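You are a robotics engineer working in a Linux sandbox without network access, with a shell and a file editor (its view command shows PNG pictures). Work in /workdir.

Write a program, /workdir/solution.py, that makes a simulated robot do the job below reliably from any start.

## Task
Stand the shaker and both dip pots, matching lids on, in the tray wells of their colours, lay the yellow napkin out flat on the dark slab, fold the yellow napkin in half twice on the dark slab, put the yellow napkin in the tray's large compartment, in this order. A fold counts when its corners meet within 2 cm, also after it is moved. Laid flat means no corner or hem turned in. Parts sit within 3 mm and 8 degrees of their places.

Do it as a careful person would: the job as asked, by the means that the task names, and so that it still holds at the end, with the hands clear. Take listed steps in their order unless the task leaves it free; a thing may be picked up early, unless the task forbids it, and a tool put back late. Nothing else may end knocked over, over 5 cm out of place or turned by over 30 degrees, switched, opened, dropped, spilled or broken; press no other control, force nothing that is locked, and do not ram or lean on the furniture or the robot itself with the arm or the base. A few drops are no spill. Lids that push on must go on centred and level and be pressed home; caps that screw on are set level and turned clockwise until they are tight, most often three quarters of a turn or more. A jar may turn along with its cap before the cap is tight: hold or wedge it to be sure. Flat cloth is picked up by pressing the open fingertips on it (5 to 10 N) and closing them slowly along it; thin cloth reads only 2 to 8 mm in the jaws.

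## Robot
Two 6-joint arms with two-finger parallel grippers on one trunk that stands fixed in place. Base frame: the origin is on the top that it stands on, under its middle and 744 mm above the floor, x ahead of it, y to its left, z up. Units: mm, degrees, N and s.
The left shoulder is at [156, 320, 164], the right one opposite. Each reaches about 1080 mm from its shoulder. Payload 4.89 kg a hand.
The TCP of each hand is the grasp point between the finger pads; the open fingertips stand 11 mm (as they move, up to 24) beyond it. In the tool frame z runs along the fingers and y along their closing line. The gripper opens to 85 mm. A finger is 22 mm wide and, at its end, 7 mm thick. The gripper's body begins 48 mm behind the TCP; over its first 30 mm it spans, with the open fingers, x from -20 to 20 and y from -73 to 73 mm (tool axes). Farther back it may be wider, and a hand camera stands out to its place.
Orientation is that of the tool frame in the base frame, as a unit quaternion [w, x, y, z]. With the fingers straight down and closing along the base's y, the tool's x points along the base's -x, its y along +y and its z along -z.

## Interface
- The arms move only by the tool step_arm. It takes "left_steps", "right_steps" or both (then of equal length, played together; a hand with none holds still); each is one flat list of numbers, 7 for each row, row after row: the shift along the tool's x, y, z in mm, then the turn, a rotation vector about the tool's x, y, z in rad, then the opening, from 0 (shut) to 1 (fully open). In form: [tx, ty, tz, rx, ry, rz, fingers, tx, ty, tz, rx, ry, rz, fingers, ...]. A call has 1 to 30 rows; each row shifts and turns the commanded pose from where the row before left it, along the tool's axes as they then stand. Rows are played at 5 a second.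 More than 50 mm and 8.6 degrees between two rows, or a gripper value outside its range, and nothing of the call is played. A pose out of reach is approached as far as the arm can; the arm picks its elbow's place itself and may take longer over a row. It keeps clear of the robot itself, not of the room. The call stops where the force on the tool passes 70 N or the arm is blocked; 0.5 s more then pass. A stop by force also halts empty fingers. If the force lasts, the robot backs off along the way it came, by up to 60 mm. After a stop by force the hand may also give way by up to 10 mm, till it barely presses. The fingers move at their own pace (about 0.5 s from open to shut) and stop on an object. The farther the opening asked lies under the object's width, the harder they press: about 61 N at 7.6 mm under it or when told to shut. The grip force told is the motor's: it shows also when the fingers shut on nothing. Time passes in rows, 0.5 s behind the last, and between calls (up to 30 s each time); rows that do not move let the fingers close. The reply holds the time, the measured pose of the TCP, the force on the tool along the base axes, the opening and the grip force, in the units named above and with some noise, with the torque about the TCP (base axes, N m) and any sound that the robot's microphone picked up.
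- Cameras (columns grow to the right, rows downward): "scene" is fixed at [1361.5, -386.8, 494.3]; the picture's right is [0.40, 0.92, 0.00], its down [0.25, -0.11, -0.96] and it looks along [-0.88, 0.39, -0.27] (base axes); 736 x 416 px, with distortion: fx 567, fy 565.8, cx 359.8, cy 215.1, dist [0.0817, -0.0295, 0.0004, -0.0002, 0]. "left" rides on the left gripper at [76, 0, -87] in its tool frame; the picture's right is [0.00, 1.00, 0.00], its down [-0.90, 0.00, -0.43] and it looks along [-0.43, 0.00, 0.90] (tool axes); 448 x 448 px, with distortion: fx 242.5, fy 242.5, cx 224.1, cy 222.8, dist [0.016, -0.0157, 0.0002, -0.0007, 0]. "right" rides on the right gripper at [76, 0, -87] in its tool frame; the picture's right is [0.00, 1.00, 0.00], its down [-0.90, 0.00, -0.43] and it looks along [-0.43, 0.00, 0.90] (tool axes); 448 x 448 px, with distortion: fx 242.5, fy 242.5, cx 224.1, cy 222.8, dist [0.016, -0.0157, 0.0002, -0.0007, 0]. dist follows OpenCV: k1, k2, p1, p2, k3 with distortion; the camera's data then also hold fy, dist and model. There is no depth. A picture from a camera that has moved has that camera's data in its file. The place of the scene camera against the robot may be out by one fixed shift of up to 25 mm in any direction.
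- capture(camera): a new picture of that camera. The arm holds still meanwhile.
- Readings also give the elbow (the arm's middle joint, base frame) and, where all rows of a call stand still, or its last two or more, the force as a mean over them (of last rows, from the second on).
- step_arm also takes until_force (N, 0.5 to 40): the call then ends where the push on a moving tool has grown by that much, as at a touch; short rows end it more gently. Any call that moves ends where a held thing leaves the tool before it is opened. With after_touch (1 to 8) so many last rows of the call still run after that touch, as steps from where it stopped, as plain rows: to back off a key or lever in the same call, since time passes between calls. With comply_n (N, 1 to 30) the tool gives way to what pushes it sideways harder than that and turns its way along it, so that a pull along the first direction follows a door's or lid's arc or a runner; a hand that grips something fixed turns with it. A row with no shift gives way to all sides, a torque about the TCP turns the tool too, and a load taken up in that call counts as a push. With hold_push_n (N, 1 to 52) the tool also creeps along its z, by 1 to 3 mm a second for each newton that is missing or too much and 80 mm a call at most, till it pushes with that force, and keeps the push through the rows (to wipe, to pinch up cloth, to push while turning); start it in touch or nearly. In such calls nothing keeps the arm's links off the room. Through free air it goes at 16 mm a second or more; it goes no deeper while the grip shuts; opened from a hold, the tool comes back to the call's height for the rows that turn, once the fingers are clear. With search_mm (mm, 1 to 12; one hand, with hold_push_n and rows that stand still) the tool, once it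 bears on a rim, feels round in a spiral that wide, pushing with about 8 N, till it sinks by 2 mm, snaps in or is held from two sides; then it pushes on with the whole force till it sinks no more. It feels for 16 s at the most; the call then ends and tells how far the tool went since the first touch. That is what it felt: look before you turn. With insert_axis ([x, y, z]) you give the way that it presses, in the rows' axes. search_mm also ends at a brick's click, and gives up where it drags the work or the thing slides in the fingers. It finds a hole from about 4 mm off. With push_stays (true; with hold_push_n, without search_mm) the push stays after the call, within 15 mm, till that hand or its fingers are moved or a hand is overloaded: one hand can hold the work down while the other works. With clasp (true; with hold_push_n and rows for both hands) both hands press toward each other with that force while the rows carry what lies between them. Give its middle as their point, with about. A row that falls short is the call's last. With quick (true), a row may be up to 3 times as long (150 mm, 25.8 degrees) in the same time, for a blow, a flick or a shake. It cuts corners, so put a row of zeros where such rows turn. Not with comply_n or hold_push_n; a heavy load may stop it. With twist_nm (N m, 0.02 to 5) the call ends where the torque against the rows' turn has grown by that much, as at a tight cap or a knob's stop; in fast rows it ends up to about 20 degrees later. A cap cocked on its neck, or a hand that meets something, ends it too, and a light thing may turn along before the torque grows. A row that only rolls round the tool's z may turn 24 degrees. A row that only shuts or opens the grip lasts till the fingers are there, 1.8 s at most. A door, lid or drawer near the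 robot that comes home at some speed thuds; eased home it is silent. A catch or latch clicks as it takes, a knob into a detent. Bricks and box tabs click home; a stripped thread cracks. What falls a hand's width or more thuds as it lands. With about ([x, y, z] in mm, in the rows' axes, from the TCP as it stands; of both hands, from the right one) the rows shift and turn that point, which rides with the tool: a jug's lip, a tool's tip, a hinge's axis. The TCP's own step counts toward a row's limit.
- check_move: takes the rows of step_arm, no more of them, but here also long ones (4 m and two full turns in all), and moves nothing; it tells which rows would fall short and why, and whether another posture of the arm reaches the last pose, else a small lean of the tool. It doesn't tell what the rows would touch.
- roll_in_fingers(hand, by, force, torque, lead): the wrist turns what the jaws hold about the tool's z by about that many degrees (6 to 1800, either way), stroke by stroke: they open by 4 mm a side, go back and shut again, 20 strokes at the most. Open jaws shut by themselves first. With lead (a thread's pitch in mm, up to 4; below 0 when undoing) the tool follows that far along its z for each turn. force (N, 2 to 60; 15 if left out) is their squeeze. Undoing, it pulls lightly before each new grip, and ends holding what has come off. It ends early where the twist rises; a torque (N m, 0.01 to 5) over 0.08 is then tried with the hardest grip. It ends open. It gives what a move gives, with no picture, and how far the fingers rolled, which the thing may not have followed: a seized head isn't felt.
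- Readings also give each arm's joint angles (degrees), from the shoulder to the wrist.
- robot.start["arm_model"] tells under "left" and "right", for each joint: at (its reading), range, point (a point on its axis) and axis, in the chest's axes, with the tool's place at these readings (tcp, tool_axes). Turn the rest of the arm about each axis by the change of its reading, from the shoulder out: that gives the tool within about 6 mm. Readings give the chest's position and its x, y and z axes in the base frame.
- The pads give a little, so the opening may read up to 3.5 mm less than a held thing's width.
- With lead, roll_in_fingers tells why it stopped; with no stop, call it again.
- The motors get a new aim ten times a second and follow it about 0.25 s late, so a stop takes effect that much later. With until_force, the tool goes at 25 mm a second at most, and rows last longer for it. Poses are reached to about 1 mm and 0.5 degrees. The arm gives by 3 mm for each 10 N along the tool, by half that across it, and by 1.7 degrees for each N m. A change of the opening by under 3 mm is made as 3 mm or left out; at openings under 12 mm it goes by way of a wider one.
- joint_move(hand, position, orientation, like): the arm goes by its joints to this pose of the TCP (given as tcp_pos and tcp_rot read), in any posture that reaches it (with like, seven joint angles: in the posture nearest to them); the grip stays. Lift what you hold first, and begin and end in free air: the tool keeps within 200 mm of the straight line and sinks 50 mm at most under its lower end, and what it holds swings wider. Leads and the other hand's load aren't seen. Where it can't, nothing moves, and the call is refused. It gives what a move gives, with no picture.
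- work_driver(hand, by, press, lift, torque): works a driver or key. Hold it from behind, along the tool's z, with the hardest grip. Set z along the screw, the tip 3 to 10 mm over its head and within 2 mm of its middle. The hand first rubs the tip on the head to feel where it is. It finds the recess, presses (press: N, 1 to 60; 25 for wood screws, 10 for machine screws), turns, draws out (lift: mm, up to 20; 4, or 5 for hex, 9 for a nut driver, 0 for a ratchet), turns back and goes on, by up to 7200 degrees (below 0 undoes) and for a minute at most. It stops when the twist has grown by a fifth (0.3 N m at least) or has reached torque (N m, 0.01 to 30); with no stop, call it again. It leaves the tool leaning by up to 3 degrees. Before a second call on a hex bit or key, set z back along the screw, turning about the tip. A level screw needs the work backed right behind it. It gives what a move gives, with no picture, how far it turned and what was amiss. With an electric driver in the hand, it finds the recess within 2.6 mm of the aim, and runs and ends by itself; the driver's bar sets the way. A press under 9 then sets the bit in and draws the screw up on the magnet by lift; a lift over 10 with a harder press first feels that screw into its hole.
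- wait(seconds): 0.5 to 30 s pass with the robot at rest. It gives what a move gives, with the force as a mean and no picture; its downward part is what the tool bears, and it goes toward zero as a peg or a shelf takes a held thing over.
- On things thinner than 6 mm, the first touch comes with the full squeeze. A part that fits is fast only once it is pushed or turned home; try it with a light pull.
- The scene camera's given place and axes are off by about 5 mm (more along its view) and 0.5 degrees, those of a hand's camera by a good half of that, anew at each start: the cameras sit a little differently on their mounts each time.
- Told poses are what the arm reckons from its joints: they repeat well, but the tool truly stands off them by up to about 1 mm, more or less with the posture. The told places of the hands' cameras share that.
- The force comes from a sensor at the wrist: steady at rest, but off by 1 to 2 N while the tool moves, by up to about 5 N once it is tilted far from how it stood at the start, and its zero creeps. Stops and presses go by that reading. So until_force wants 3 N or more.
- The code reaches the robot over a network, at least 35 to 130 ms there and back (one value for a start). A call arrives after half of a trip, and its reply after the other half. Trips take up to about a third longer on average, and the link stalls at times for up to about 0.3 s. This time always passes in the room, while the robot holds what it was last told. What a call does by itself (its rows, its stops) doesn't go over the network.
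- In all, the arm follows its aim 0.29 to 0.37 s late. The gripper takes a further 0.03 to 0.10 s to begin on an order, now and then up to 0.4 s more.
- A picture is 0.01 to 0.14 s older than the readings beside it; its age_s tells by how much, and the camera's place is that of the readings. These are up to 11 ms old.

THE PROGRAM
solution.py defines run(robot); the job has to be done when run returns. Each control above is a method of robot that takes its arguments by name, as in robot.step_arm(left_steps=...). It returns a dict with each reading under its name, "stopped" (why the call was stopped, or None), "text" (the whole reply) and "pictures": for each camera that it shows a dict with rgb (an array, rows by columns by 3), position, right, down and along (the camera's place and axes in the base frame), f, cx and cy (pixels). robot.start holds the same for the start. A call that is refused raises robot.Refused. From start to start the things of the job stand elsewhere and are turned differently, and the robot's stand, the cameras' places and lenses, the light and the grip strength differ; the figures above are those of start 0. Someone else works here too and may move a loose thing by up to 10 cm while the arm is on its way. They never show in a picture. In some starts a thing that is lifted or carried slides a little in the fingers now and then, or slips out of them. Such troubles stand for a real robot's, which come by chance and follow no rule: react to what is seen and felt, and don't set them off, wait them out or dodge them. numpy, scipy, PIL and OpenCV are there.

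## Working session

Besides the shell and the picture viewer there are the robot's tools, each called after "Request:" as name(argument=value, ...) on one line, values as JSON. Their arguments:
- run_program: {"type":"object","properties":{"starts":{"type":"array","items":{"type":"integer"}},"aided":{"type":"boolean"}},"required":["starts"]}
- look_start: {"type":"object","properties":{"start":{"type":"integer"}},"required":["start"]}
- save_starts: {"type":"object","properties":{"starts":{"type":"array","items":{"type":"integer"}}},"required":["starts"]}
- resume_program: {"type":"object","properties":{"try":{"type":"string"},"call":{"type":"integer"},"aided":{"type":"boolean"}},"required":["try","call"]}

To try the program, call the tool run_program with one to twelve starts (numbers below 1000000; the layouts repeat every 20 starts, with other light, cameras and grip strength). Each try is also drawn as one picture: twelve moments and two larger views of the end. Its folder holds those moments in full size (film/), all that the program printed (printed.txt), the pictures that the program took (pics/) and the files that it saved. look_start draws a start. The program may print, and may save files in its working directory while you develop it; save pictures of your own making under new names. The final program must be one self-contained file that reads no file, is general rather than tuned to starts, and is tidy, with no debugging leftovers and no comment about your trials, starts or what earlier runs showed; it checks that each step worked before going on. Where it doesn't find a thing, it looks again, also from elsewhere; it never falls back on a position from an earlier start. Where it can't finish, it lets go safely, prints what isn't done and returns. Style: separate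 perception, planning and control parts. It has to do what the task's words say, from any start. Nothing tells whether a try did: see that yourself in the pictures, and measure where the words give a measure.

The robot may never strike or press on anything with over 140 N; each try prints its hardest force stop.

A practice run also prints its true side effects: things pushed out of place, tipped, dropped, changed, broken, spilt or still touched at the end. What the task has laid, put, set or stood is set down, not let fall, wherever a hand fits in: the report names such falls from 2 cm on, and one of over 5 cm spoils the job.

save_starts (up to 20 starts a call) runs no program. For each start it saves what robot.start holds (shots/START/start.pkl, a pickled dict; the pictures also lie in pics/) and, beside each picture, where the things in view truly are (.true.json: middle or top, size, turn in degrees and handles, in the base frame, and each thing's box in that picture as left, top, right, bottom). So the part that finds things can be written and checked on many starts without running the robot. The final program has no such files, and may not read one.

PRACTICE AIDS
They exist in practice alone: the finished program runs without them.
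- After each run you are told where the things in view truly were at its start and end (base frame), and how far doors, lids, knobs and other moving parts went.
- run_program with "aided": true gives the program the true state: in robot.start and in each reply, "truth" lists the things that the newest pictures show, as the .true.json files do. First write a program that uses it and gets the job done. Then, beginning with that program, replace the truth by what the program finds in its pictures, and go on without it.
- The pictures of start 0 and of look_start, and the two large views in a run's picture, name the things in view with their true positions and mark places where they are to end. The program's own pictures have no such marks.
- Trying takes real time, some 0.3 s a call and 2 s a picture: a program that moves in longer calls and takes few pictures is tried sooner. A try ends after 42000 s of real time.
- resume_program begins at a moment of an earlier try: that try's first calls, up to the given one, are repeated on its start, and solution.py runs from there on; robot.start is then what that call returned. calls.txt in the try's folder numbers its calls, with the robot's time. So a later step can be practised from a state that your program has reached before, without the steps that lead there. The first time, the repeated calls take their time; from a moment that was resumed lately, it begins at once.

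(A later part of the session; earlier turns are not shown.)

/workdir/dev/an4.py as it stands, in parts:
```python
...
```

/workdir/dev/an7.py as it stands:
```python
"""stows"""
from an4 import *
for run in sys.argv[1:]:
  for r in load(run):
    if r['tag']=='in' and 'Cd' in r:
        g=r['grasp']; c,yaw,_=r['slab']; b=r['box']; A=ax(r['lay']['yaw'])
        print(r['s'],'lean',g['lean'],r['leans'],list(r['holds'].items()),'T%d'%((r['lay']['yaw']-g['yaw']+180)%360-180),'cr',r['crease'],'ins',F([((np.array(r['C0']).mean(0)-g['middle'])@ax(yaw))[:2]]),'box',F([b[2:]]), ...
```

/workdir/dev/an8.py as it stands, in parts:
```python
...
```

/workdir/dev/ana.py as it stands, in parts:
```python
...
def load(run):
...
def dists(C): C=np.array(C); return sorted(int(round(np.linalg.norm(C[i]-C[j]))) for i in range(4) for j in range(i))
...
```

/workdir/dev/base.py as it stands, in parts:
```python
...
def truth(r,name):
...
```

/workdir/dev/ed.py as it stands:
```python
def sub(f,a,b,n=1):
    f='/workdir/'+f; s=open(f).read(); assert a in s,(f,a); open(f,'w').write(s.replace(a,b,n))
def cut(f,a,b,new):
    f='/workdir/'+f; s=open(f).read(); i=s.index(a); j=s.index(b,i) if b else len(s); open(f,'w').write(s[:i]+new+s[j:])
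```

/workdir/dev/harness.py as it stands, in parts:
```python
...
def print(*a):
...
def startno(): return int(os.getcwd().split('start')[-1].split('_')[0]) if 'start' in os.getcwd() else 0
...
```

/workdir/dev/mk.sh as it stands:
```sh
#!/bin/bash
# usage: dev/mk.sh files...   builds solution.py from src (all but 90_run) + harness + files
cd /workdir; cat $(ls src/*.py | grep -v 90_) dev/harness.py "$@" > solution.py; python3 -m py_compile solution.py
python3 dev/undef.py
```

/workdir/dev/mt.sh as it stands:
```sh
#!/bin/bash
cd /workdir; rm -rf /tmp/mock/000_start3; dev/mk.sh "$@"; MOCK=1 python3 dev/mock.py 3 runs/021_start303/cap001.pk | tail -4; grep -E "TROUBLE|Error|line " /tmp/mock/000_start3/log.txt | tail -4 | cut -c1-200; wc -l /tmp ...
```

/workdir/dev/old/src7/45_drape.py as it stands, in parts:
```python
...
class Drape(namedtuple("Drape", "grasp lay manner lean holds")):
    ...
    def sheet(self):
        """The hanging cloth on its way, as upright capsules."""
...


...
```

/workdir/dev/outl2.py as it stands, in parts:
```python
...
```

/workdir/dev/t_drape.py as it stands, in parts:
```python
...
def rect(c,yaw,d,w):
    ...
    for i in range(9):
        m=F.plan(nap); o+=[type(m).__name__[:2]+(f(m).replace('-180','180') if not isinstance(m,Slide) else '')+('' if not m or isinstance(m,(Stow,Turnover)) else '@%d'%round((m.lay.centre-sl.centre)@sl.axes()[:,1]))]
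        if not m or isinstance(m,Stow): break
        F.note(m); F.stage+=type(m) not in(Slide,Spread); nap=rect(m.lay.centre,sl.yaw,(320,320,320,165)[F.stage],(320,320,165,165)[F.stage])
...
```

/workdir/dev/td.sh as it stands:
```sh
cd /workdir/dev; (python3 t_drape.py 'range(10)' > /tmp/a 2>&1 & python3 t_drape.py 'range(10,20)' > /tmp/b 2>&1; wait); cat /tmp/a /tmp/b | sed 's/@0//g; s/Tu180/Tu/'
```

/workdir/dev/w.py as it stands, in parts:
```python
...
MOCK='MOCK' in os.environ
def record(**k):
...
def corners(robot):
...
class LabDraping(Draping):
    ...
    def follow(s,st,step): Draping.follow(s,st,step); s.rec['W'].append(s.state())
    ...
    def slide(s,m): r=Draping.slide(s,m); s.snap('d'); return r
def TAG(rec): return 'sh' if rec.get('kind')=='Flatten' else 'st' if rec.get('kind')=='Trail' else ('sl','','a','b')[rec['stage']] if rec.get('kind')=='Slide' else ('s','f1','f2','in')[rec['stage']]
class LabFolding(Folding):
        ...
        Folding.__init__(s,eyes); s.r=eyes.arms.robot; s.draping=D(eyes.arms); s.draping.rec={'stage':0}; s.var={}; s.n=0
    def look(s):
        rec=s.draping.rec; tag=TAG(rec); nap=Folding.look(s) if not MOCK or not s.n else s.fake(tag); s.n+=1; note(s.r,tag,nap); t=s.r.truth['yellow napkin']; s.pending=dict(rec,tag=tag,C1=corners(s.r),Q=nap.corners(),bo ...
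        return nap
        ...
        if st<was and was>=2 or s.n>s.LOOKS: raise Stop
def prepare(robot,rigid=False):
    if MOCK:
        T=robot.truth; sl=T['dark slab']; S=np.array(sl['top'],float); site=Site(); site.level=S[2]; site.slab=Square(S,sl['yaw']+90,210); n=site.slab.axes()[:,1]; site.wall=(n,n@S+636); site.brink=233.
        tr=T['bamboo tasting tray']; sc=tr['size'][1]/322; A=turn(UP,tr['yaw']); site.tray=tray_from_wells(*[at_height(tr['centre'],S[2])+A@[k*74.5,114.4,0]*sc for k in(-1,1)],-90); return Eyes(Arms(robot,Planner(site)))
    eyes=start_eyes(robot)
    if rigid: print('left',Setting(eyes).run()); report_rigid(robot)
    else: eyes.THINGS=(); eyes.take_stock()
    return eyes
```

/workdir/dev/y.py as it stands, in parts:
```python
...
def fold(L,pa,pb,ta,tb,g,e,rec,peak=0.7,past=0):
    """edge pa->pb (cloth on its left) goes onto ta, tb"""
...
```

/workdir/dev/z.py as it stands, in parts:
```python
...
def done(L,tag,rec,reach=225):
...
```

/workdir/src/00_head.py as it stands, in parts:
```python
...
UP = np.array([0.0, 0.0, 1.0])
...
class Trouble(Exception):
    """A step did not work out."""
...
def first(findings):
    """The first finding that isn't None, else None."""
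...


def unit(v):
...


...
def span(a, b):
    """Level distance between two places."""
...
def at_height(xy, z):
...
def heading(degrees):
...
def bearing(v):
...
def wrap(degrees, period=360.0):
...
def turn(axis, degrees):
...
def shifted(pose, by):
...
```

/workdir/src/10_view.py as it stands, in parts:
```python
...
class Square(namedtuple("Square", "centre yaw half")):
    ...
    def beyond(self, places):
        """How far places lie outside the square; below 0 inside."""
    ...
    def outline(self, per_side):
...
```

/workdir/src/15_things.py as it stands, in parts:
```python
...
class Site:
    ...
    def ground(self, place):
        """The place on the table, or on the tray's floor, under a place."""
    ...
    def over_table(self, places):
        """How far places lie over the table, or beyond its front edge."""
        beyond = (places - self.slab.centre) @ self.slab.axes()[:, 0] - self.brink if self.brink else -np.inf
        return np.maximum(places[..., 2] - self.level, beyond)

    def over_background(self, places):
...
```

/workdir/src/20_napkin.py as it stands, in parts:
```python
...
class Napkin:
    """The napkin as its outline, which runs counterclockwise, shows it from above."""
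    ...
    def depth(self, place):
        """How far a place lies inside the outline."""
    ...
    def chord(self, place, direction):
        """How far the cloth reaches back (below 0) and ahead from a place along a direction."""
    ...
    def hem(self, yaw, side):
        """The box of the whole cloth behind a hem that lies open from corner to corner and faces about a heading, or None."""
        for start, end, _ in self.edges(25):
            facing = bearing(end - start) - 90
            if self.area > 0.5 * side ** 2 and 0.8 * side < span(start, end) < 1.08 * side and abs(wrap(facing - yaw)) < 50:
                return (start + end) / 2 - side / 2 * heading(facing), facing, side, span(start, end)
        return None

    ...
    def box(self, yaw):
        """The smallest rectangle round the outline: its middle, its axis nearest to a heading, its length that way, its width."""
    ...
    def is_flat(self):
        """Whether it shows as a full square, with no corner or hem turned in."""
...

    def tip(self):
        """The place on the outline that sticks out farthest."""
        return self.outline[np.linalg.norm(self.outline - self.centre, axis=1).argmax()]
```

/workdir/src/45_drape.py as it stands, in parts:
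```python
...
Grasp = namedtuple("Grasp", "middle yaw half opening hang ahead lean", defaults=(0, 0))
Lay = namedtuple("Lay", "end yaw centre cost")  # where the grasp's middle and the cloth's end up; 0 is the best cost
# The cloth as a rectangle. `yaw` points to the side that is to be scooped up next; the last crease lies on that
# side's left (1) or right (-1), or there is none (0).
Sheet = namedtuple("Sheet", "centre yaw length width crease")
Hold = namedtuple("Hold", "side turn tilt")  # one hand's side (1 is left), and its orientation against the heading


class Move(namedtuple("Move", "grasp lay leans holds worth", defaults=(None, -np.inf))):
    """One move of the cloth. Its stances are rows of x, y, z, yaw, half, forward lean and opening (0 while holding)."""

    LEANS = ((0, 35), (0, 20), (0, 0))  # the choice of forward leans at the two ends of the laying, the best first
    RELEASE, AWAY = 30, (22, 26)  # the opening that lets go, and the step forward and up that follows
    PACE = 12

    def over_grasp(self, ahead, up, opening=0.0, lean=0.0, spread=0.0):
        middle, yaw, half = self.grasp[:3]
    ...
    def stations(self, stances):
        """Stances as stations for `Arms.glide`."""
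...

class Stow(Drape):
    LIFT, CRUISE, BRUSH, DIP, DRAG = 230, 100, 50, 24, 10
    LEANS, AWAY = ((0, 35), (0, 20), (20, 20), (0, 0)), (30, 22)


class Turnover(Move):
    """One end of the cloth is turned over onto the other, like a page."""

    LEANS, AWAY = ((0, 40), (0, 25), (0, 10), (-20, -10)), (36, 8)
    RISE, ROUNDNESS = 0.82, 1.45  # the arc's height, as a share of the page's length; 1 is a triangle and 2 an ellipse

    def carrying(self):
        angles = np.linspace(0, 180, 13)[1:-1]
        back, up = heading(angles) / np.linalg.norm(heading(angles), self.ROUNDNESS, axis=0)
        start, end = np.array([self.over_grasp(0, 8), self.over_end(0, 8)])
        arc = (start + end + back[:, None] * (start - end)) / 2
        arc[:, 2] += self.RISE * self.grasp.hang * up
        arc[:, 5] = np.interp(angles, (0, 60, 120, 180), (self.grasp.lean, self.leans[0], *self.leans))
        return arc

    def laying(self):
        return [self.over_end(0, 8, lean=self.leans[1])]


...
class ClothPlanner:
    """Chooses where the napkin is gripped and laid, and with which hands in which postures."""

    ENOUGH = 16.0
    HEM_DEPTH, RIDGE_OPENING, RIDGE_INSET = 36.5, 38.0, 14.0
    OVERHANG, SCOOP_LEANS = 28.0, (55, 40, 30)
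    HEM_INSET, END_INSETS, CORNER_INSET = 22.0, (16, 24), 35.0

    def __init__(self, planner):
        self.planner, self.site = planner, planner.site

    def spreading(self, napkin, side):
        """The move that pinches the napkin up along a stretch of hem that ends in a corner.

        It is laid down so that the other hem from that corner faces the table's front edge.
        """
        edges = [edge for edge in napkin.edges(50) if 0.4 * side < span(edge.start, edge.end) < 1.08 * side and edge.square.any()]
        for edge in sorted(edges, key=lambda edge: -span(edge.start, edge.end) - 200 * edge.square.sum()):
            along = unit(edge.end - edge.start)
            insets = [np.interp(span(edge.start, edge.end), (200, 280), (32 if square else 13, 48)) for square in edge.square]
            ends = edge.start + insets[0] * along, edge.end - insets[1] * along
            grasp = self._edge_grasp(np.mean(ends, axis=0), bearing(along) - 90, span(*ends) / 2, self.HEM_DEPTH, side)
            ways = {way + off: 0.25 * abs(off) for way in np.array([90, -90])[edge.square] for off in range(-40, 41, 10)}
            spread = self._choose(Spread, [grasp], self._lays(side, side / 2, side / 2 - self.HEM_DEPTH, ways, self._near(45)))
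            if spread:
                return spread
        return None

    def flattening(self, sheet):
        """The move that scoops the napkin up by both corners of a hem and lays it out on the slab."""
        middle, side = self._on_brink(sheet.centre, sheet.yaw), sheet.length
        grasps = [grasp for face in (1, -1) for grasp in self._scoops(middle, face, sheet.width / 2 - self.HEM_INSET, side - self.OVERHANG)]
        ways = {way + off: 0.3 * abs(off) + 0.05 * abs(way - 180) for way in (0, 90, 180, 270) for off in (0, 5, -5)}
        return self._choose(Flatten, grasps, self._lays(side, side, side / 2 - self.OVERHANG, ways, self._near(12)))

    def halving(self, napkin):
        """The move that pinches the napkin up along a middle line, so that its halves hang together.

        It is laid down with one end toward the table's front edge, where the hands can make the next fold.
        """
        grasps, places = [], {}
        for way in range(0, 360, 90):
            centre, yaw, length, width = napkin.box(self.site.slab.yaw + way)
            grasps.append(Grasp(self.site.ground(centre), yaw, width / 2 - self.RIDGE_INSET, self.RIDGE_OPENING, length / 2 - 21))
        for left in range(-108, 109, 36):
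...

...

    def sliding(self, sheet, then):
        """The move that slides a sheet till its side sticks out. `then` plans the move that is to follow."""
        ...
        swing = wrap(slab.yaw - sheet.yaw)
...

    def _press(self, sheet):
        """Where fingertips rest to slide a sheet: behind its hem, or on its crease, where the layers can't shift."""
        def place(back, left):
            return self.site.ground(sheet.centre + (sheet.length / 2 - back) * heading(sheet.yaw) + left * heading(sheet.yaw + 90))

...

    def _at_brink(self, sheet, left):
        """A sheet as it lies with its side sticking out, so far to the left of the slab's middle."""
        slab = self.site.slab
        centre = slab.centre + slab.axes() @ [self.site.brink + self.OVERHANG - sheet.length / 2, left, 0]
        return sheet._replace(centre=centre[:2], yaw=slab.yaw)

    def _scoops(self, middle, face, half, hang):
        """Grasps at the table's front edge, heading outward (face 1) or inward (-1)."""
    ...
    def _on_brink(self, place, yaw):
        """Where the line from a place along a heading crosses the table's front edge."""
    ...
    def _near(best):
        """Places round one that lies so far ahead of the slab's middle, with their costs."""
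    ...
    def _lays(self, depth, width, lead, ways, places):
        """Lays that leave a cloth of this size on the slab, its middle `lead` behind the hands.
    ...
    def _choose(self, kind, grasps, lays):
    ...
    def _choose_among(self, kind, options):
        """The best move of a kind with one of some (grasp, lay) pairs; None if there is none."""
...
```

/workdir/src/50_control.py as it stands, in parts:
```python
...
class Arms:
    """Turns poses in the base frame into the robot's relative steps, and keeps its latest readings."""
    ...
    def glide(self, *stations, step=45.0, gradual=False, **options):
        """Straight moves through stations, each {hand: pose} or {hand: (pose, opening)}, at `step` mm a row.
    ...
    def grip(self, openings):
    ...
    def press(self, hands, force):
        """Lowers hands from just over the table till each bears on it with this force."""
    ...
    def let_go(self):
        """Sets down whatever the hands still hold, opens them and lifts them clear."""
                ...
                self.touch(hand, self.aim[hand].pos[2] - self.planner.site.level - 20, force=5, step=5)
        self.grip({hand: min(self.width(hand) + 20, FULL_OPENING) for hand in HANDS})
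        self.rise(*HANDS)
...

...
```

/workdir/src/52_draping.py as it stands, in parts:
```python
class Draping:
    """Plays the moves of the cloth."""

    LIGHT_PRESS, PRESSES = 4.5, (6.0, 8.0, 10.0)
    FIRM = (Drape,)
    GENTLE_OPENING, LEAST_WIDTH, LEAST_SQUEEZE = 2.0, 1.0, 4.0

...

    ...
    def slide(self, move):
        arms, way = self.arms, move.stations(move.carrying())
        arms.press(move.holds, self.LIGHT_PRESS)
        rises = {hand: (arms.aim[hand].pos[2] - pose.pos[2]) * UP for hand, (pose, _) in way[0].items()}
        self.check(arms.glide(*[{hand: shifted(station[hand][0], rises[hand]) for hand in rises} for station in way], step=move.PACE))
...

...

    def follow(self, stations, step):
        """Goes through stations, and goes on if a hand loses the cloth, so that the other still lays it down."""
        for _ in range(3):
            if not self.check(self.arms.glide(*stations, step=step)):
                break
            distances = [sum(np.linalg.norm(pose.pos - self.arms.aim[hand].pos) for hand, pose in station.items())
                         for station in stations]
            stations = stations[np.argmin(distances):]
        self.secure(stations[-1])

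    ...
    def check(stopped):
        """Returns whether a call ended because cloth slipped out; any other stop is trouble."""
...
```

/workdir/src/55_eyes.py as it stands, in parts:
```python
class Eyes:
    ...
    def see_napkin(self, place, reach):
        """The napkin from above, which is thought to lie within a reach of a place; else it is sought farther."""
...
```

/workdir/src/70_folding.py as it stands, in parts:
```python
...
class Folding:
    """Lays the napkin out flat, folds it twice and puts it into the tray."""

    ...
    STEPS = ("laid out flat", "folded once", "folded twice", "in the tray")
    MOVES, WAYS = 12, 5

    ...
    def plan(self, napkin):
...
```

View /tmp/m.png

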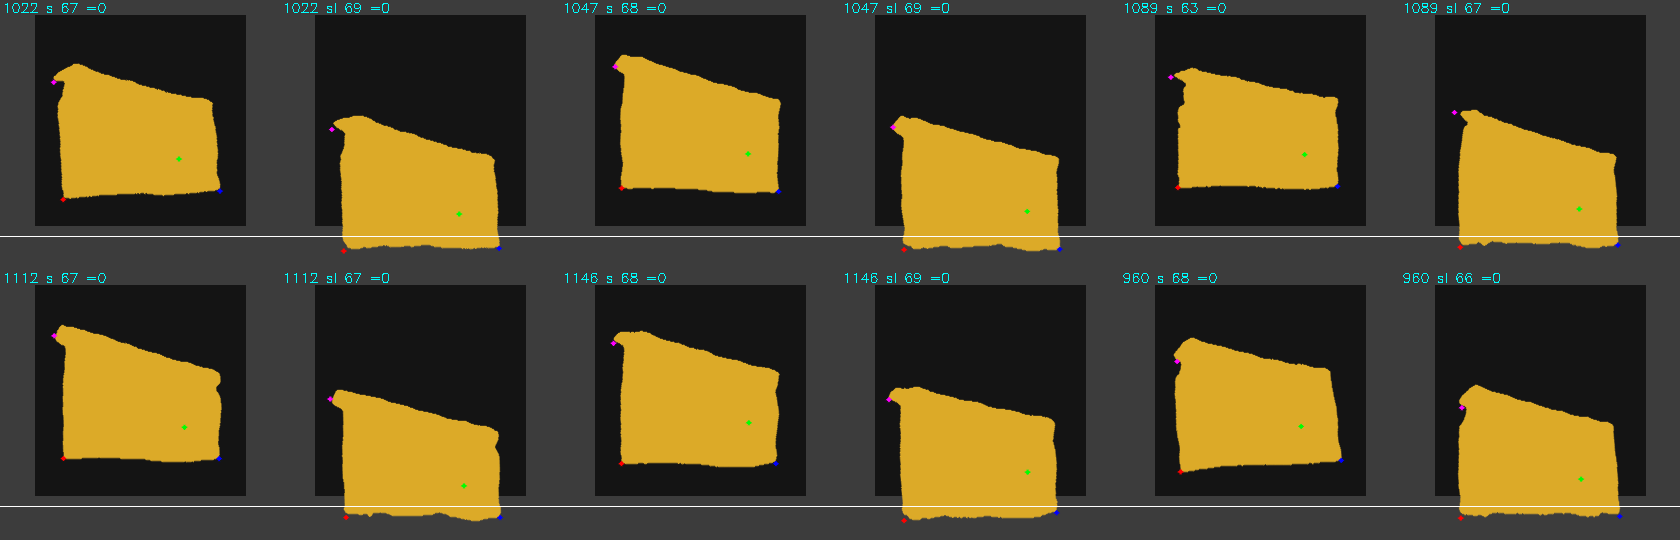

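```bash
cd /workdir && cp -r src dev/old/src9
python3 - <<'E'
import sys; sys.path.insert(0,'dev')
from ed import *
f='src/15_things.py'
sub(f,'''        return np.maximum(places[..., 2] - self.level, beyond)
''','''        over = places[..., 2] - self.level
        return np.where(np.minimum(over, beyond) > 0, np.hypot(over, beyond), np.maximum(over, beyond))
''')
f='src/45_drape.py'
cut(f,'# The cloth as a rectangle. `yaw`','Hold = namedtuple','')
sub(f,'''class Move(namedtuple''','''class Sheet(namedtuple("Sheet", "centre yaw length width folds crease", defaults=(0, 0))):
    """The cloth as a rectangle.

    `yaw` points to the side that is to be scooped up next. The last crease lies on that side's left (1) or right (-1).
    """

    @property
    def overhang(self):
        """How far that side is to stick out over the table's edge; the fewer its layers, the sooner it droops."""
        return (25.0, 28.0, 34.0)[self.folds]

    def place(self, back, left):
        """The place so far behind that side's middle, and to its left."""
        return self.centre + (self.length / 2 - back) * heading(self.yaw) + left * heading(self.yaw + 90)


class Move(namedtuple''')
sub(f,'''class Stow(Drape):''','''class Trail(Spread):
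    LIFT, CRUISE, DRAG = 400, 90, 50


class Stow(Drape):''')
sub(f,'((0, 40), (0, 25), (0, 10), (-20, -10)), (36, 8)','((0, 40), (0, 25), (0, 10), (-10, 0), (-20, -10)), (36, 8)')
cut(f,'    OVERHANG, SCOOP_LEANS','    def __init__','''    SCOOP_LEANS, HEM_INSET, END_INSET, TIP_INSET = (55, 40, 30), 22.0, 15.0, 60.0

''')
sub(f,'''    def spreading(self''','''    def trailing(self, napkin, side, way):
        """The move that pinches up the top layer near the tip that lies some way, so that the napkin falls open."""
        ways = {way: 0.1 * abs(wrap(way - 90)) for way in range(0, 360, 45)}
        hang = np.sqrt(2) * side - self.TIP_INSET
        for place, yaw in napkin.tips(way, self.TIP_INSET):
            grasps = [Grasp(self.site.ground(place), yaw + off, 0, self.RIDGE_OPENING, hang) for off in (0, 180)]
            trail = self._choose(Trail, grasps, self._lays(side, 0, side / 2, ways, self._near(45)))
            if trail:
                return trail
        return None

    def spreading(self''')
sub(f,'side - self.OVERHANG)]','side - sheet.overhang)]')
sub(f,'side / 2 - self.OVERHANG, ways','side / 2 - sheet.overhang, ways')
cut(f,'    def halving(self','    def sliding(self','''    def halving(self, napkin, leads):
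        """The move that pinches the napkin up along a middle line, so that its halves hang together.

        It is laid down with one end toward the table's front edge, where the hands can make the next fold.
        The upper half should end in a hem that has been held, and so is straight; `leads` are the headings of those.
        """
        grasps, places = [], {}
        for way in range(0, 360, 90):
            centre, yaw, length, width = napkin.box(self.site.slab.yaw + way)
            grasps.append(Grasp(self.site.ground(centre - heading(yaw)), yaw, width / 2 - self.RIDGE_INSET, self.RIDGE_OPENING, length / 2 - 21))
        for left in range(-108, 109, 36):
            following = self.quartering(self._at_brink(Sheet(centre, yaw, width, length / 2, 1, 1), left))
            places.update({(ahead, left): 0.1 * ahead - (following.worth if following else -10) for ahead in (12, 36)})
        lays = self._lays(length / 2, width, length / 4 - 21, {90: 0, -90: 0}, places)
        return self._choose_among(Drape, [(grasp, lay._replace(cost=lay.cost + 35 * all(abs(wrap(leads - grasp.yaw)) > 45)))
                                          for grasp in grasps for lay in lays])

    def quartering(self, sheet):
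        """The move that turns the halved napkin's outer end over onto the other."""
        hinge = self.site.ground(sheet.centre)
        middle, ahead = self._on_brink(hinge, sheet.yaw), at_height(heading(sheet.yaw), 0)
        grasps = self._scoops(middle, -1, sheet.width / 2 - self.END_INSET, span(middle, hinge))
        lay = Lay(2 * hinge - middle + 4 * ahead, 2 * sheet.yaw - grasps[0].yaw, hinge - sheet.length / 4 * ahead, 0)
        return self._choose(Turnover, grasps, [lay])

    def stowing(self, sheet):
        """The move that takes the folded napkin by its four hems and lays it in the tray."""
        (centre, yaw, _), hang = self.site.tray.compartment, sheet.length - sheet.overhang
        grasps = [grasp for face in (1, -1) for grasp in self._scoops(self._on_brink(sheet.centre, sheet.yaw), face, 0, hang)]
        return self._choose(Stow, grasps, [Lay(centre + at_height((hang - sheet.length / 2) * heading(way), 0), way, centre, 0)
                                           for way in yaw + np.arange(0, 360, 90)])

    def hem_at_brink(self, napkin, side):
        """The sheet of a hem that hangs over the table's front edge, or None."""
        yaw = self.site.slab.yaw
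        place = self._on_brink(napkin.centre, yaw)[:2] + 3 * heading(yaw)
        right, left = napkin.chord(place, heading(yaw + 90))
        return Sheet(place + (left + right) / 2 * heading(yaw + 90), yaw, side, left - right) if left - right > 0.75 * side else None

    def sticks_out(self, sheet):
        """Whether a sheet's side sticks out over the table's front edge as far as a scoop needs."""
        slab = self.site.slab
        ends = np.array([sheet.place(sheet.overhang - 2, share * sheet.width) for share in (-0.4, 0.4)])
        return abs((ends - slab.centre[:2]) @ heading(slab.yaw) - self.site.brink).max() < 9

''')
cut(f,'        def place(back, left):\n            return self.site','    def _at_brink','''        back, crease = sheet.overhang + 22, sheet.crease * (sheet.width / 2 - 8 - 6 * sheet.folds)
        place, yaw, half, opening = ((sheet.place(back, 0), 0, sheet.width / 2 - 30, 10),
                                     (sheet.place(sheet.length / 2, crease), 90 * sheet.crease, sheet.length / 2 - back, 10),
                                     (sheet.place(back + 26, crease), 0, 0, 64))[sheet.folds]
        return Grasp(self.site.ground(place), sheet.yaw + yaw, half, opening, 0)

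''')
sub(f,'self.site.brink + self.OVERHANG - sheet.length','self.site.brink + sheet.overhang - sheet.length')
f='src/20_napkin.py'
s=open(f).read(); s=s[:s.index('    def tip(self)')]+'''    def tips(self, way, inset):
        """Places so far behind the outline's tips, with the headings of these, from the tip that lies some way on."""
        for off in (0, 90, -90, 180):
            offsets = self.outline - self.centre
            tip = self.outline[(offsets @ heading(way + off) + np.linalg.norm(offsets, axis=1)).argmax()]
            near = self.outline[np.linalg.norm(self.outline - tip, axis=1) < 1.3 * inset]
            outward = unit(tip - near.mean(0))
            if self.depth(tip - inset * outward) > 10:
                yield tip - inset * outward, bearing(outward)
'''
open(f,'w').write(s)
E
sed -n 1,149p src/00_head.py | grep -n -A3 "^def " | grep -v '^--' | grep "def \|\"\"\"" | cut -c1-150
```

```text
39:def first(findings):
40-    """The first finding that isn't None, else None."""
44:def unit(v):
49:def dot(a, b):
53:def span(a, b):
54-    """Level distance between two places."""
58:def at_height(xy, z):
62:def heading(degrees):
66:def bearing(v):
70:def left_of(v):
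74:def wrap(degrees, period=360.0):
78:def ramp(value, low, high):
82:def turn(axis, degrees):
86:def angle_between(rot_a, rot_b):
90:def tool_rot(yaw=0.0, tilt=0.0):
91-    """Fingers down, closing across the heading `yaw`; `tilt` leans the hand toward that heading."""
95:def leaned(rot, toward, degrees):
96-    """The orientation `rot` with the back of the hand leaned toward a level direction."""
100:def between(a, b, t):
105:def shifted(pose, by):
109:def stack(poses):
113:def segment_distance(a0, a1, b0, b1):
114-    """Shortest distance between two line segments; works on arrays of them."""
124:def capsules(items):
125-    """Capsules from a list of (end, end, radius); the ends may be arrays of places."""
130:def part(shapes, which):
134:def joined(*shapes):
138:def gap(a, b):
139-    """Smallest gap between two sets of capsules."""
145:def tip_reach(opening):
146-    """How far the fingertips stand beyond the TCP at an opening."""
```

```bash
cd /workdir/dev && python3 - <<'E'
from an4 import *
for run in '029 030 031 032'.split():
  R=load(run)
  for p,r in zip(R,R[1:]):
    if r['tag']=='f1' and r.get('held'):
        b=sorted(r['box'][2:]); g=r['grasp']; print('%s h%d fl%d,%d -> %d,%d fill%.3f D%d'%(r['s'],r['slab'][2],2*g['hang']+42,2*g['half']+28,*b,r['area']/np.prod(b),dists(r['C1'])[1]),end=' | ')
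print('\n')
for run in '030 031 032'.split():
  for r in load(run):
    if r['tag'] in('f2','in') and r.get('held'):
        b=sorted(r['box'][2:]); print('%s %s %d,%d fill%.3f D%d'%(r['s'],r['tag'],*b,r['area']/np.prod(b),dists(r['C1'])[-1]),end=' | ')
E
```

```text
Traceback (most recent call last):
  File "<stdin>", line 6, in <module>
KeyError: 'slab'
```

```bash
cd /workdir/dev && cat > an9.py <<'E'
"""visual features against the true corner distance"""
from an4 import *
R=[r for run in sys.argv[1:] for r in load(run) if r.get('held')]
print('slab half',sorted({round(r['slab'][2]) for r in R if 'slab' in r}))
o=[]
for r in R:
    if r['tag']=='f1':
        b=sorted(r['box'][2:]); g=r['grasp']; o.append((dists(r['C1'])[1],'%d,%d>%d,%d/%d'%(2*g['hang']-258,2*g['half']-272,b[0]-100,b[1]-300,1000-1000*r['area']/np.prod(b))))
print(*['D%d %s|'%x for x in sorted(o)])
for t in('f2','b','in'):
    print(t,*['D%d %d,%d/%d|'%x for x in sorted((dists(r['C1'])[-1],*np.sort(r['box'][2:])-100,1000-1000*r['area']/np.prod(r['box'][2:])) for r in R if r['tag']==t)])
E
python3 an9.py 029 030 031 032
```

```text
slab half [209, 210]
D3 20,20>61,23/57| D4 27,24>70,24/87| D4 29,23>51,-13/76| D5 25,2>65,22/63| D5 25,7>63,25/58| D6 19,0>60,24/56| D6 22,10>65,31/89| D6 22,6>64,27/70| D6 24,21>62,30/56| D6 30,22>68,26/58| D7 18,23>61,26/63| D7 20,23>62,23/59| D7 20,6>64,26/72| D7 22,26>62,23/58| D7 25,21>67,25/84| D8 20,21>60,25/63| D8 25,21>62,32/82| D8 31,20>69,25/87| D9 26,31>63,23/54| D9 28,20>68,20/70| D11 20,22>65,23/60| D11 22,27>68,26/80| D11 25,19>62,25/59| D12 19,27>66,27/82| D12 21,4>63,27/62| D12 22,22>63,26/63| D12 27,20>62,23/53| D12 27,20>63,29/85| D13 20,5>62,26/52| D13 25,22>63,26/71| D19 20,25>63,29/88| D19 24,20>62,27/55| D20 23,19>65,26/88| D24 24,20>66,30/86| D25 13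,16>60,23/113| D30 26,-1>71,32/118| D75 25,0>77,43/115|
f2 D8 61,73/78| D10 64,65/76| D13 60,66/62| D14 58,65/37| D14 62,64/51| D14 64,71/86| D15 60,68/71| D15 64,73/79| D17 63,65/53| D18 63,68/60| D18 64,69/68| D19 61,69/75| D19 69,69/74| D20 63,68/46| D21 64,65/66| D24 61,68/64| D26 69,70/69| D27 63,71/58| D30 65,66/56| D30 65,69/60| D31 68,69/73| D35 64,65/67| D42 65,75/81| D46 68,76/123| D56 74,79/134| D76 88,97/201| D145 99,123/275| D173 104,128/266| D180 62,62/56| D210 90,184/313| D245 108,157/292|
b D12 63,64/47| D12 66,66/51| D13 62,64/48| D13 63,64/49| D14 63,64/52| D16 63,64/61| D17 65,67/55| D18 60,66/43| D19 61,66/44| D19 62,64/48| D19 68,71/81| D21 62,65/64| D21 65,68/66| D24 63,68/51| D26 65,66/69| D41 62,79/86| D42 62,79/61|
in D9 58,66/71| D10 63,65/70| D12 61,66/47| D15 62,119/349| D15 67,69/106| D17 63,63/41| D18 61,65/73| D18 63,63/59| D19 68,69/64| D21 13,78/212| D28 -3,107/314| D31 55,73/129| D38 55,73/115| D45 56,76/73| D66 80,91/172| D112 37,132/283| D138 68,102/302| D154 42,179/282| D165 84,136/303| D182 64,149/333| D202 58,183/346| D211 45,182/349| D215 118,147/414| D263 52,165/396| D265 153,176/390|
```

```bash
cd /workdir && python3 - <<'E'
import sys; sys.path.insert(0,'dev')
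from ed import *
f='src/70_folding.py'
s=open(f).read(); s=s[:s.index('    MOVES, WAYS')]+'''    MOVES, WAYS = 30, 5

    def __init__(self, eyes):
        self.eyes, self.arms, self.site = eyes, eyes.arms, eyes.site
        self.draping = Draping(eyes.arms)
        self.stage, self.missed = self.CRUMPLED, False
        self.side, self.widest = 1.54 * self.site.slab.half, 0.0
        self.place, self.reach = self.site.slab.centre, 225
        self.front, self.crease, self.leads = 0.0, 0, np.zeros(0)

    def run(self):
        """Returns the steps that are not done."""
        for moves_left in range(self.MOVES, -1, -1):
            try:
                napkin = self.inspect()
                if self.stage == self.STOWED or not moves_left:
                    break
                self.advance(napkin)
            except Trouble as trouble:
                print("napkin: %s" % trouble)
                self.arms.let_go()
        return self.STEPS[self.stage:]

    def inspect(self):
        """Sees how far the napkin has got. A step back is believed only after a second look."""
        for wider in (1.0, 1.2):
            napkin = self.eyes.see_napkin(self.place, wider * self.reach)
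            if self.judge(napkin) >= self.stage:
                break
        self.stage = self.judge(napkin)
        return napkin

    def judge(self, napkin):
        _, _, *sides = napkin.box(0)
        short, long = np.sort(sides) / self.side
        neat = napkin.area > 0.885 * np.prod(sides) and short > 0.46
        if napkin.is_flat() and short > 0.9 and self.site.slab.beyond(napkin.outline).max() < 12:
            return self.FLAT
        if self.stage >= self.FLAT and neat and short < 0.54 and long > 0.92:
            return self.HALVED
        if self.stage >= self.HALVED and neat and long < 0.55:
            return self.STOWED if self.site.tray.compartment.beyond(napkin.outline).max() < 4 else self.QUARTERED
        return self.CRUMPLED

    def moves(self, napkin):
        """The moves that would bring the napkin on, the best first; None for each that can't be made."""
        planner = ClothPlanner(self.eyes.planner)
        if self.stage == self.FLAT:
            yield planner.halving(napkin, self.leads)
        if self.stage > self.FLAT:
            sheet = Sheet(*napkin.box(self.front), self.stage - self.FLAT, self.crease)
            step = planner.quartering if self.stage == self.HALVED else planner.stowing
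            if planner.sticks_out(sheet) and not self.missed:
                yield step(sheet)
            yield planner.sliding(sheet, step)
        else:
            hanging, hem = planner.hem_at_brink(napkin, self.side), napkin.hem(self.site.slab.yaw, self.side)
            if hanging and not self.missed:
                yield planner.flattening(hanging)
            if hem:
                yield planner.sliding(Sheet(*hem), planner.flattening)
            if napkin.area > min(1.04 * self.widest, 0.7 * self.side ** 2):
                yield planner.spreading(napkin, self.side)
        yield planner.trailing(napkin, self.side, self.front - 45 * self.crease)

    def advance(self, napkin):
        """Makes the next move, by the first way that the arms can go."""
        for _ in range(self.WAYS):
            move = first(self.moves(napkin))
            if move is None:
                break
            try:
                self.missed = not self.draping.run(move)
            except NoWay:
                continue
            self.widest = max(self.widest, napkin.area)
            if self.missed and isinstance(move, Trail):
                self.front += 90
            elif not self.missed:
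                self.note(move)
            return
        raise Trouble("the arms don't reach it")

    def note(self, move):
        """Keeps track of where the napkin lies after a move, and which way round."""
        grasp, lay, ahead = move.grasp, move.lay, self.site.slab.yaw
        swing, self.place = wrap(lay.yaw - grasp.yaw), lay.centre
        if isinstance(move, Slide):
            self.front, self.leads = ahead - swing / 4, self.leads + swing
        elif isinstance(move, Turnover):
            self.front, self.reach = ahead - 90 * self.crease, 140
        elif isinstance(move, Stow):
            self.front, self.crease = lay.yaw, self.crease * np.sign(grasp.lean)
        elif isinstance(move, Spread):
            self.leads = np.append(self.leads[abs(wrap(self.leads - grasp.yaw, 180)) > 45] + swing, lay.yaw)
            self.front, self.crease, self.reach = lay.yaw + 180, 0, 225
            if isinstance(move, Trail):
                self.widest, self.leads = 0.0, np.zeros(0)
        else:
            self.front, self.crease, self.reach = ahead, np.sign(wrap(lay.yaw - ahead)), 200
'''
open(f,'w').write(s)
f='src/52_draping.py'
sub(f,'''    LIGHT_PRESS, PRESSES = 4.5, (6.0, 8.0, 10.0)
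    FIRM = (Drape,)
''','''    LIGHT_PRESS, PRESSES = 4.5, (6.0, 8.0, 10.0)
    FIRM = (Drape, Spread)
''')
sub(f,'''        arms.press(move.holds, self.LIGHT_PRESS)
        rises''','''        arms.press(move.holds, 2 * self.LIGHT_PRESS / len(move.holds))
        rises''')
cut(f,'    def follow(self','            distances','''    def follow(self, stations, step):
        """Goes through stations, and goes on if a hand falters or loses the cloth, so that it is still laid down."""
        for tries_left in (3, 2, 1, 0):
            stopped = self.arms.glide(*stations, step=step)
            if not (stopped == Arms.FELL_SHORT and tries_left or self.check(stopped)):
                break
''')
sub(f,"stations = stations[np.argmin(distances):]","stations = stations[-max(np.argmin(distances[::-1]), 1):]")
f='src/50_control.py'
sub(f,'''        self.grip({hand: min(self.width(hand) + 20''','''        pinching = {hand: shifted(aim, (self.planner.site.level + 40 - aim.pos[2]) * UP)
                    for hand, aim in self.aim.items() if self.width(hand) < 8}
        if pinching:
            self.glide(pinching, step=5, until_force=5)
        self.grip({hand: min(self.width(hand) + 20''')
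sub('src/20_napkin.py','self.area > 0.5 * side ** 2','self.area > 0.55 * side ** 2')
f='dev/w.py'
cut(f,'    def look(s):','def prepare','''    def inspect(s):
        rec=s.draping.rec; tag=TAG(rec); was=s.stage
        if MOCK and s.n: s.eyes.see_napkin=lambda *a:s.fake(tag)
        nap=Folding.inspect(s); s.n+=1; note(s.r,tag,nap); t=s.r.truth['yellow napkin']
        record(**dict(rec,tag=tag,C1=corners(s.r),Q=nap.corners(),box=nap.box(s.front),area=nap.area,open=t['lies_open'],top=t['top_z']-s.site.level,pic=s.r.npic,t=s.r.last['time'],var=s.var,leads=s.leads,side=s.side,slab=s.site.slab,brink=s.site.brink,comp=s.site.tray.compartment,crease=s.crease,outline=nap.outline[::2]),judged=s.stage)
        s.after(was,s.stage,nap); s.draping.rec={'stage':s.stage,'C0':corners(s.r)}; return nap
    def fake(s,tag):
        l,w={'s':(160,140),'sh':(160,160),'sl':(160,140),'f1':(160,80),'a':(160,80),'st':(100,120)}.get(tag,(80,80)); P=np.array([[l,-w],[l,w],[-l,w],[-l,-w],[l,-w]])@turn(UP,s.site.slab.yaw)[:2,:2].T+s.place[:2]
        return Napkin(np.vstack([np.linspace(a,b,int(span(a,b)),endpoint=False) for a,b in zip(P,P[1:])]))
    def after(s,was,st,nap):
        if s.n>s.LOOKS: raise Stop
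        if st==s.var.get('reset') and not hasattr(s,'did'): s.did=1; s.stage=0
''')
sub(f,"'st' if rec.get('kind')=='Trail' else ('sl','','a','b')","'st' if rec.get('kind')=='Trail' else 's' if rec.get('kind')=='Spread' else ('sl','sl','a','b')")
E
cat > dev/e41.py <<'E'
def main(robot):
    k=startno()//20%12; eyes=prepare(robot,True); F=LabFolding(eyes); F.LOOKS=21; v=F.var=dict(reset=(4,3,4,2)[k%4])
    try: print('left',F.run())
    except Stop: pass
E
grep -n -A6 "def beyond" src/*.py | head -12; python3 - <<'E'
import sys; sys.path.insert(0,'/workdir/dev')
from ed import *
f='/workdir/dev/t_drape.py'
sub(f,"m=F.plan(nap)","m=first(F.moves(nap))")
sub(f,"if not m or isinstance(m,Stow): break","""if type(m) is Drape: o[-1]+='g%d%s'%(wrap(m.grasp.yaw-sl.yaw),'!'*all(abs(wrap(F.leads-m.grasp.yaw))>45))
        if isinstance(m,Stow): F.note(m); o+=['Tr'+f(ClothPlanner(e.planner).trailing(rect(m.lay.centre,m.lay.yaw,165,165),323,F.front-45*F.crease))]
        if not m or isinstance(m,Stow): break""")
E
bash dev/td.sh
```

```text
src/10_view.py:104:    def beyond(self, places):
src/10_view.py-105-        """How far places lie outside the square; below 0 inside."""
src/10_view.py-106-        return abs((places[..., :2] - self.centre[:2]) @ self.axes()[:2, :2]).max(-1) - self.half
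src/10_view.py-107-
src/10_view.py-108-    def outline(self, per_side):
src/10_view.py-109-        outward = np.repeat([at_height(heading(self.yaw + 90 * side), 0) for side in range(4)], per_side, axis=0)
src/10_view.py-110-        along = np.tile(np.linspace(-0.93, 0.93, per_side), 4)[:, None] * np.cross(UP, outward)
--
src/45_drape.py:47:    def beyond_brink(self, out, up, opening):
src/45_drape.py-48-        """The stance with the lower fingertip so far out from the table's edge."""
src/45_drape.py-49-        lean = self.grasp.lean
src/45_drape.py-50-        return self.over_grasp(np.sign(lean) * (out - opening / 2 * heading(lean)[0]), up, opening, lean)
Traceback (most recent call last):
  File "/workdir/dev/t_drape.py", line 19, in <module>
    m=F.plan(nap); o+=[type(m).__name__[:2]+(f(m).replace('-180','180') if not isinstance(m,Slide) else '')+('' if not m or isinstance(m,(Stow,Turnover)) else '@%d'%round((m.lay.centre-sl.centre)@sl.axes()[:,1]))]
      ^^^^^^
AttributeError: 'Folding' object has no attribute 'plan'. Did you mean: 'place'?
Traceback (most recent call last):
  File "/workdir/dev/t_drape.py", line 19, in <module>
    m=F.plan(nap); o+=[type(m).__name__[:2]+(f(m).replace('-180','180') if not isinstance(m,Slide) else '')+('' if not m or isinstance(m,(Stow,Turnover)) else '@%d'%round((m.lay.centre-sl.centre)@sl.axes()[:,1]))]
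      ^^^^^^
AttributeError: 'Folding' object has no attribute 'plan'. Did you mean: 'place'?Traceback (most recent call last):
  File "<stdin>", line 4, in <module>
  File "/workdir/dev/ed.py", line 2, in sub
    f='/workdir/'+f; s=open(f).read(); assert a in s,(f,a); open(f,'w').write(s.replace(a,b,n))
                       ~~~~^^^
FileNotFoundError: [Errno 2] No such file or directory: '/workdir//workdir/dev/t_drape.py'
```

```bash
cd /workdir; python3 - <<'E'
import sys; sys.path.insert(0,'/workdir/dev')
from ed import *
f='dev/t_drape.py'
sub(f,"m=F.plan(nap)","m=first(F.moves(nap))")
sub(f,"if not m or isinstance(m,Stow): break","""if type(m) is Drape: o[-1]+='g%d%s'%(wrap(m.grasp.yaw-sl.yaw),'!'*all(abs(wrap(F.leads-m.grasp.yaw))>45))
        if isinstance(m,Stow): F.note(m); o+=['Tr'+f(ClothPlanner(e.planner).trailing(rect(m.lay.centre,m.lay.yaw,165,165),323,F.front-45*F.crease))]
        if not m or isinstance(m,Stow): break""")
E
bash dev/td.sh
```

```text
0 Sp90r2 Sl Fl90l2r1@40 Dr90l2@72g90 Sl@72 Tur1l1^4 Sl@90 St-27l0 Tr90l0 38s
1 Sp90r2 Sl Fl180r1l1^1@-28 Dr90r1@-108g90 Sl@-108 Tur1l1 Sl@-90 St-78l0^1 Tr90l1^2 17s
2 Sp90l1r1 Sl Fl180r1l1^1@-40 Dr90r1@-72g90 Sl@-72 Tur1l1^1 Sl@-54 St-79l1^1 Tr135l1^2 53s
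3 Sp90l1r1 Sl Fl-175l1@-28 Dr90r1@-72g89 Sl@-72 Tur1l1 Sl@-54 St-7l1 Tr90r2 9s
4 Sp100r1l1 Sl Fl85r1l1 Dr90r1@-108g90 Sl@-108 Tur1l1 Sl@-90 St-22l0 Tr-135l0 19s
5 Sp110r1l1 Sl Fl90@28 Dr90l1g90 Sl Tur1l1^1 Sl@18 St-5l0 Tr- 47s
6 Sp90l2 Sl Fl85r1l1 Dr90r1l1@-72g90 Sl@-72 Tur1l1^1 Sl@-54 St-84l0 Tr90l1^2 13s
7 Sp90r2 Sl Fl180r1l1@40 Dr90l1@72g90 Sl@72 Tur1l1^1 Sl@90 St-5l1^2 Tr90r1 11s
8 Sp90l1 Sl Fl180l1^1@-40 Dr90r1@-108g90 Sl@-108 Tur1l1 Sl@-90 St-14l1 Tr90l1 15s
9 Sp100r1l1 Sl Fl85r1l1 Dr90@-36g90 Sl@-36 Tur1l1 Sl@-18 St-96l1 Tr135r2 12s
10 Sp90r1l1 Sl Fl180@-40 Dr90r1@-36g90 Sl@-36 Tur1l1 Sl@-18 St-101l1 Tr90r1 11s
11 Sp90l1r1 Sl Fl180r1l1^1@-28 Dr90r1@-72g90 Sl@-72 Tur1l1 Sl@-54 St-1l1^1 Tr90l1 15s
12 Sp90l2 Sl Fl-175r1l2^1@-28 Dr90r1@-108g90 Sl@-108 Tur2 Sl@-90 St34l2 Tr-45l2 27s
13 Sp90r1l1 Sl Fl-175l1 Dr90r1@-36g89 Sl@-36 Tur1l1 Sl@-18 St-98l0 Tr90r2 9s
14 Sp100r1l1 Sl Fl85 Dr90l1@-36g90 Sl@-36 Tur1l1^1 Sl@-18 St-29l1 Tr-45l2 15s
15 Sp90r2 Sl Fl180r1 Dr90r1g90 Sl@25 Tur1l1 Sl@43 St-72l1^2 Tr45l1^2 18s
16 Sp90r2@28 Sl@28 Fl-5l1r1@-28 Dr90r1@72g89 Sl@22 Tur1l2 Sl@40 St-86r1 Tr90r1 21s
17 Sp90l2 Sl Fl-85l1 Dr-90r1@-108g-90 Sl@-108 Tur1l1 Sl@-126 St20l0^2 Tr-135l0 15s
18 Sp90r1l1 Sl Fl180l1 Dr90r1@-36g90 Sl@-36 Tur1l1 Sl@-18 St-83l0 Tr45l0 12s
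19 Sp90r1l1 Sl Fl180l1 Dr90r1@-36g90 Sl@-36 Tur1l1 Sl@-18 St103l1^1 Tr90r2 15s
```

```bash
cd /workdir; dev/mt.sh dev/w.py dev/e41.py; python3 -c "
import json
print([(r['tag'],r['judged']) for r in map(json.loads,open('/tmp/mock/000_start3/rec.jsonl'))])
print([1200+20*k+l for k,l in enumerate([0,5,1,2,3,7,8,10,12,15,16,17])])"
```

```text
mock done 3 772
18 /tmp/mock/000_start3/rec.jsonl
[('s', 0), ('s', 0), ('sl', 0), ('sh', 1), ('f1', 2), ('a', 2), ('f2', 3), ('b', 3), ('in', 4), ('st', 0), ('s', 0), ('sl', 0), ('sh', 1), ('f1', 2), ('a', 2), ('f2', 3), ('b', 3), ('in', 4)]
[1200, 1225, 1241, 1262, 1283, 1307, 1328, 1350, 1372, 1395, 1416, 1437]
```

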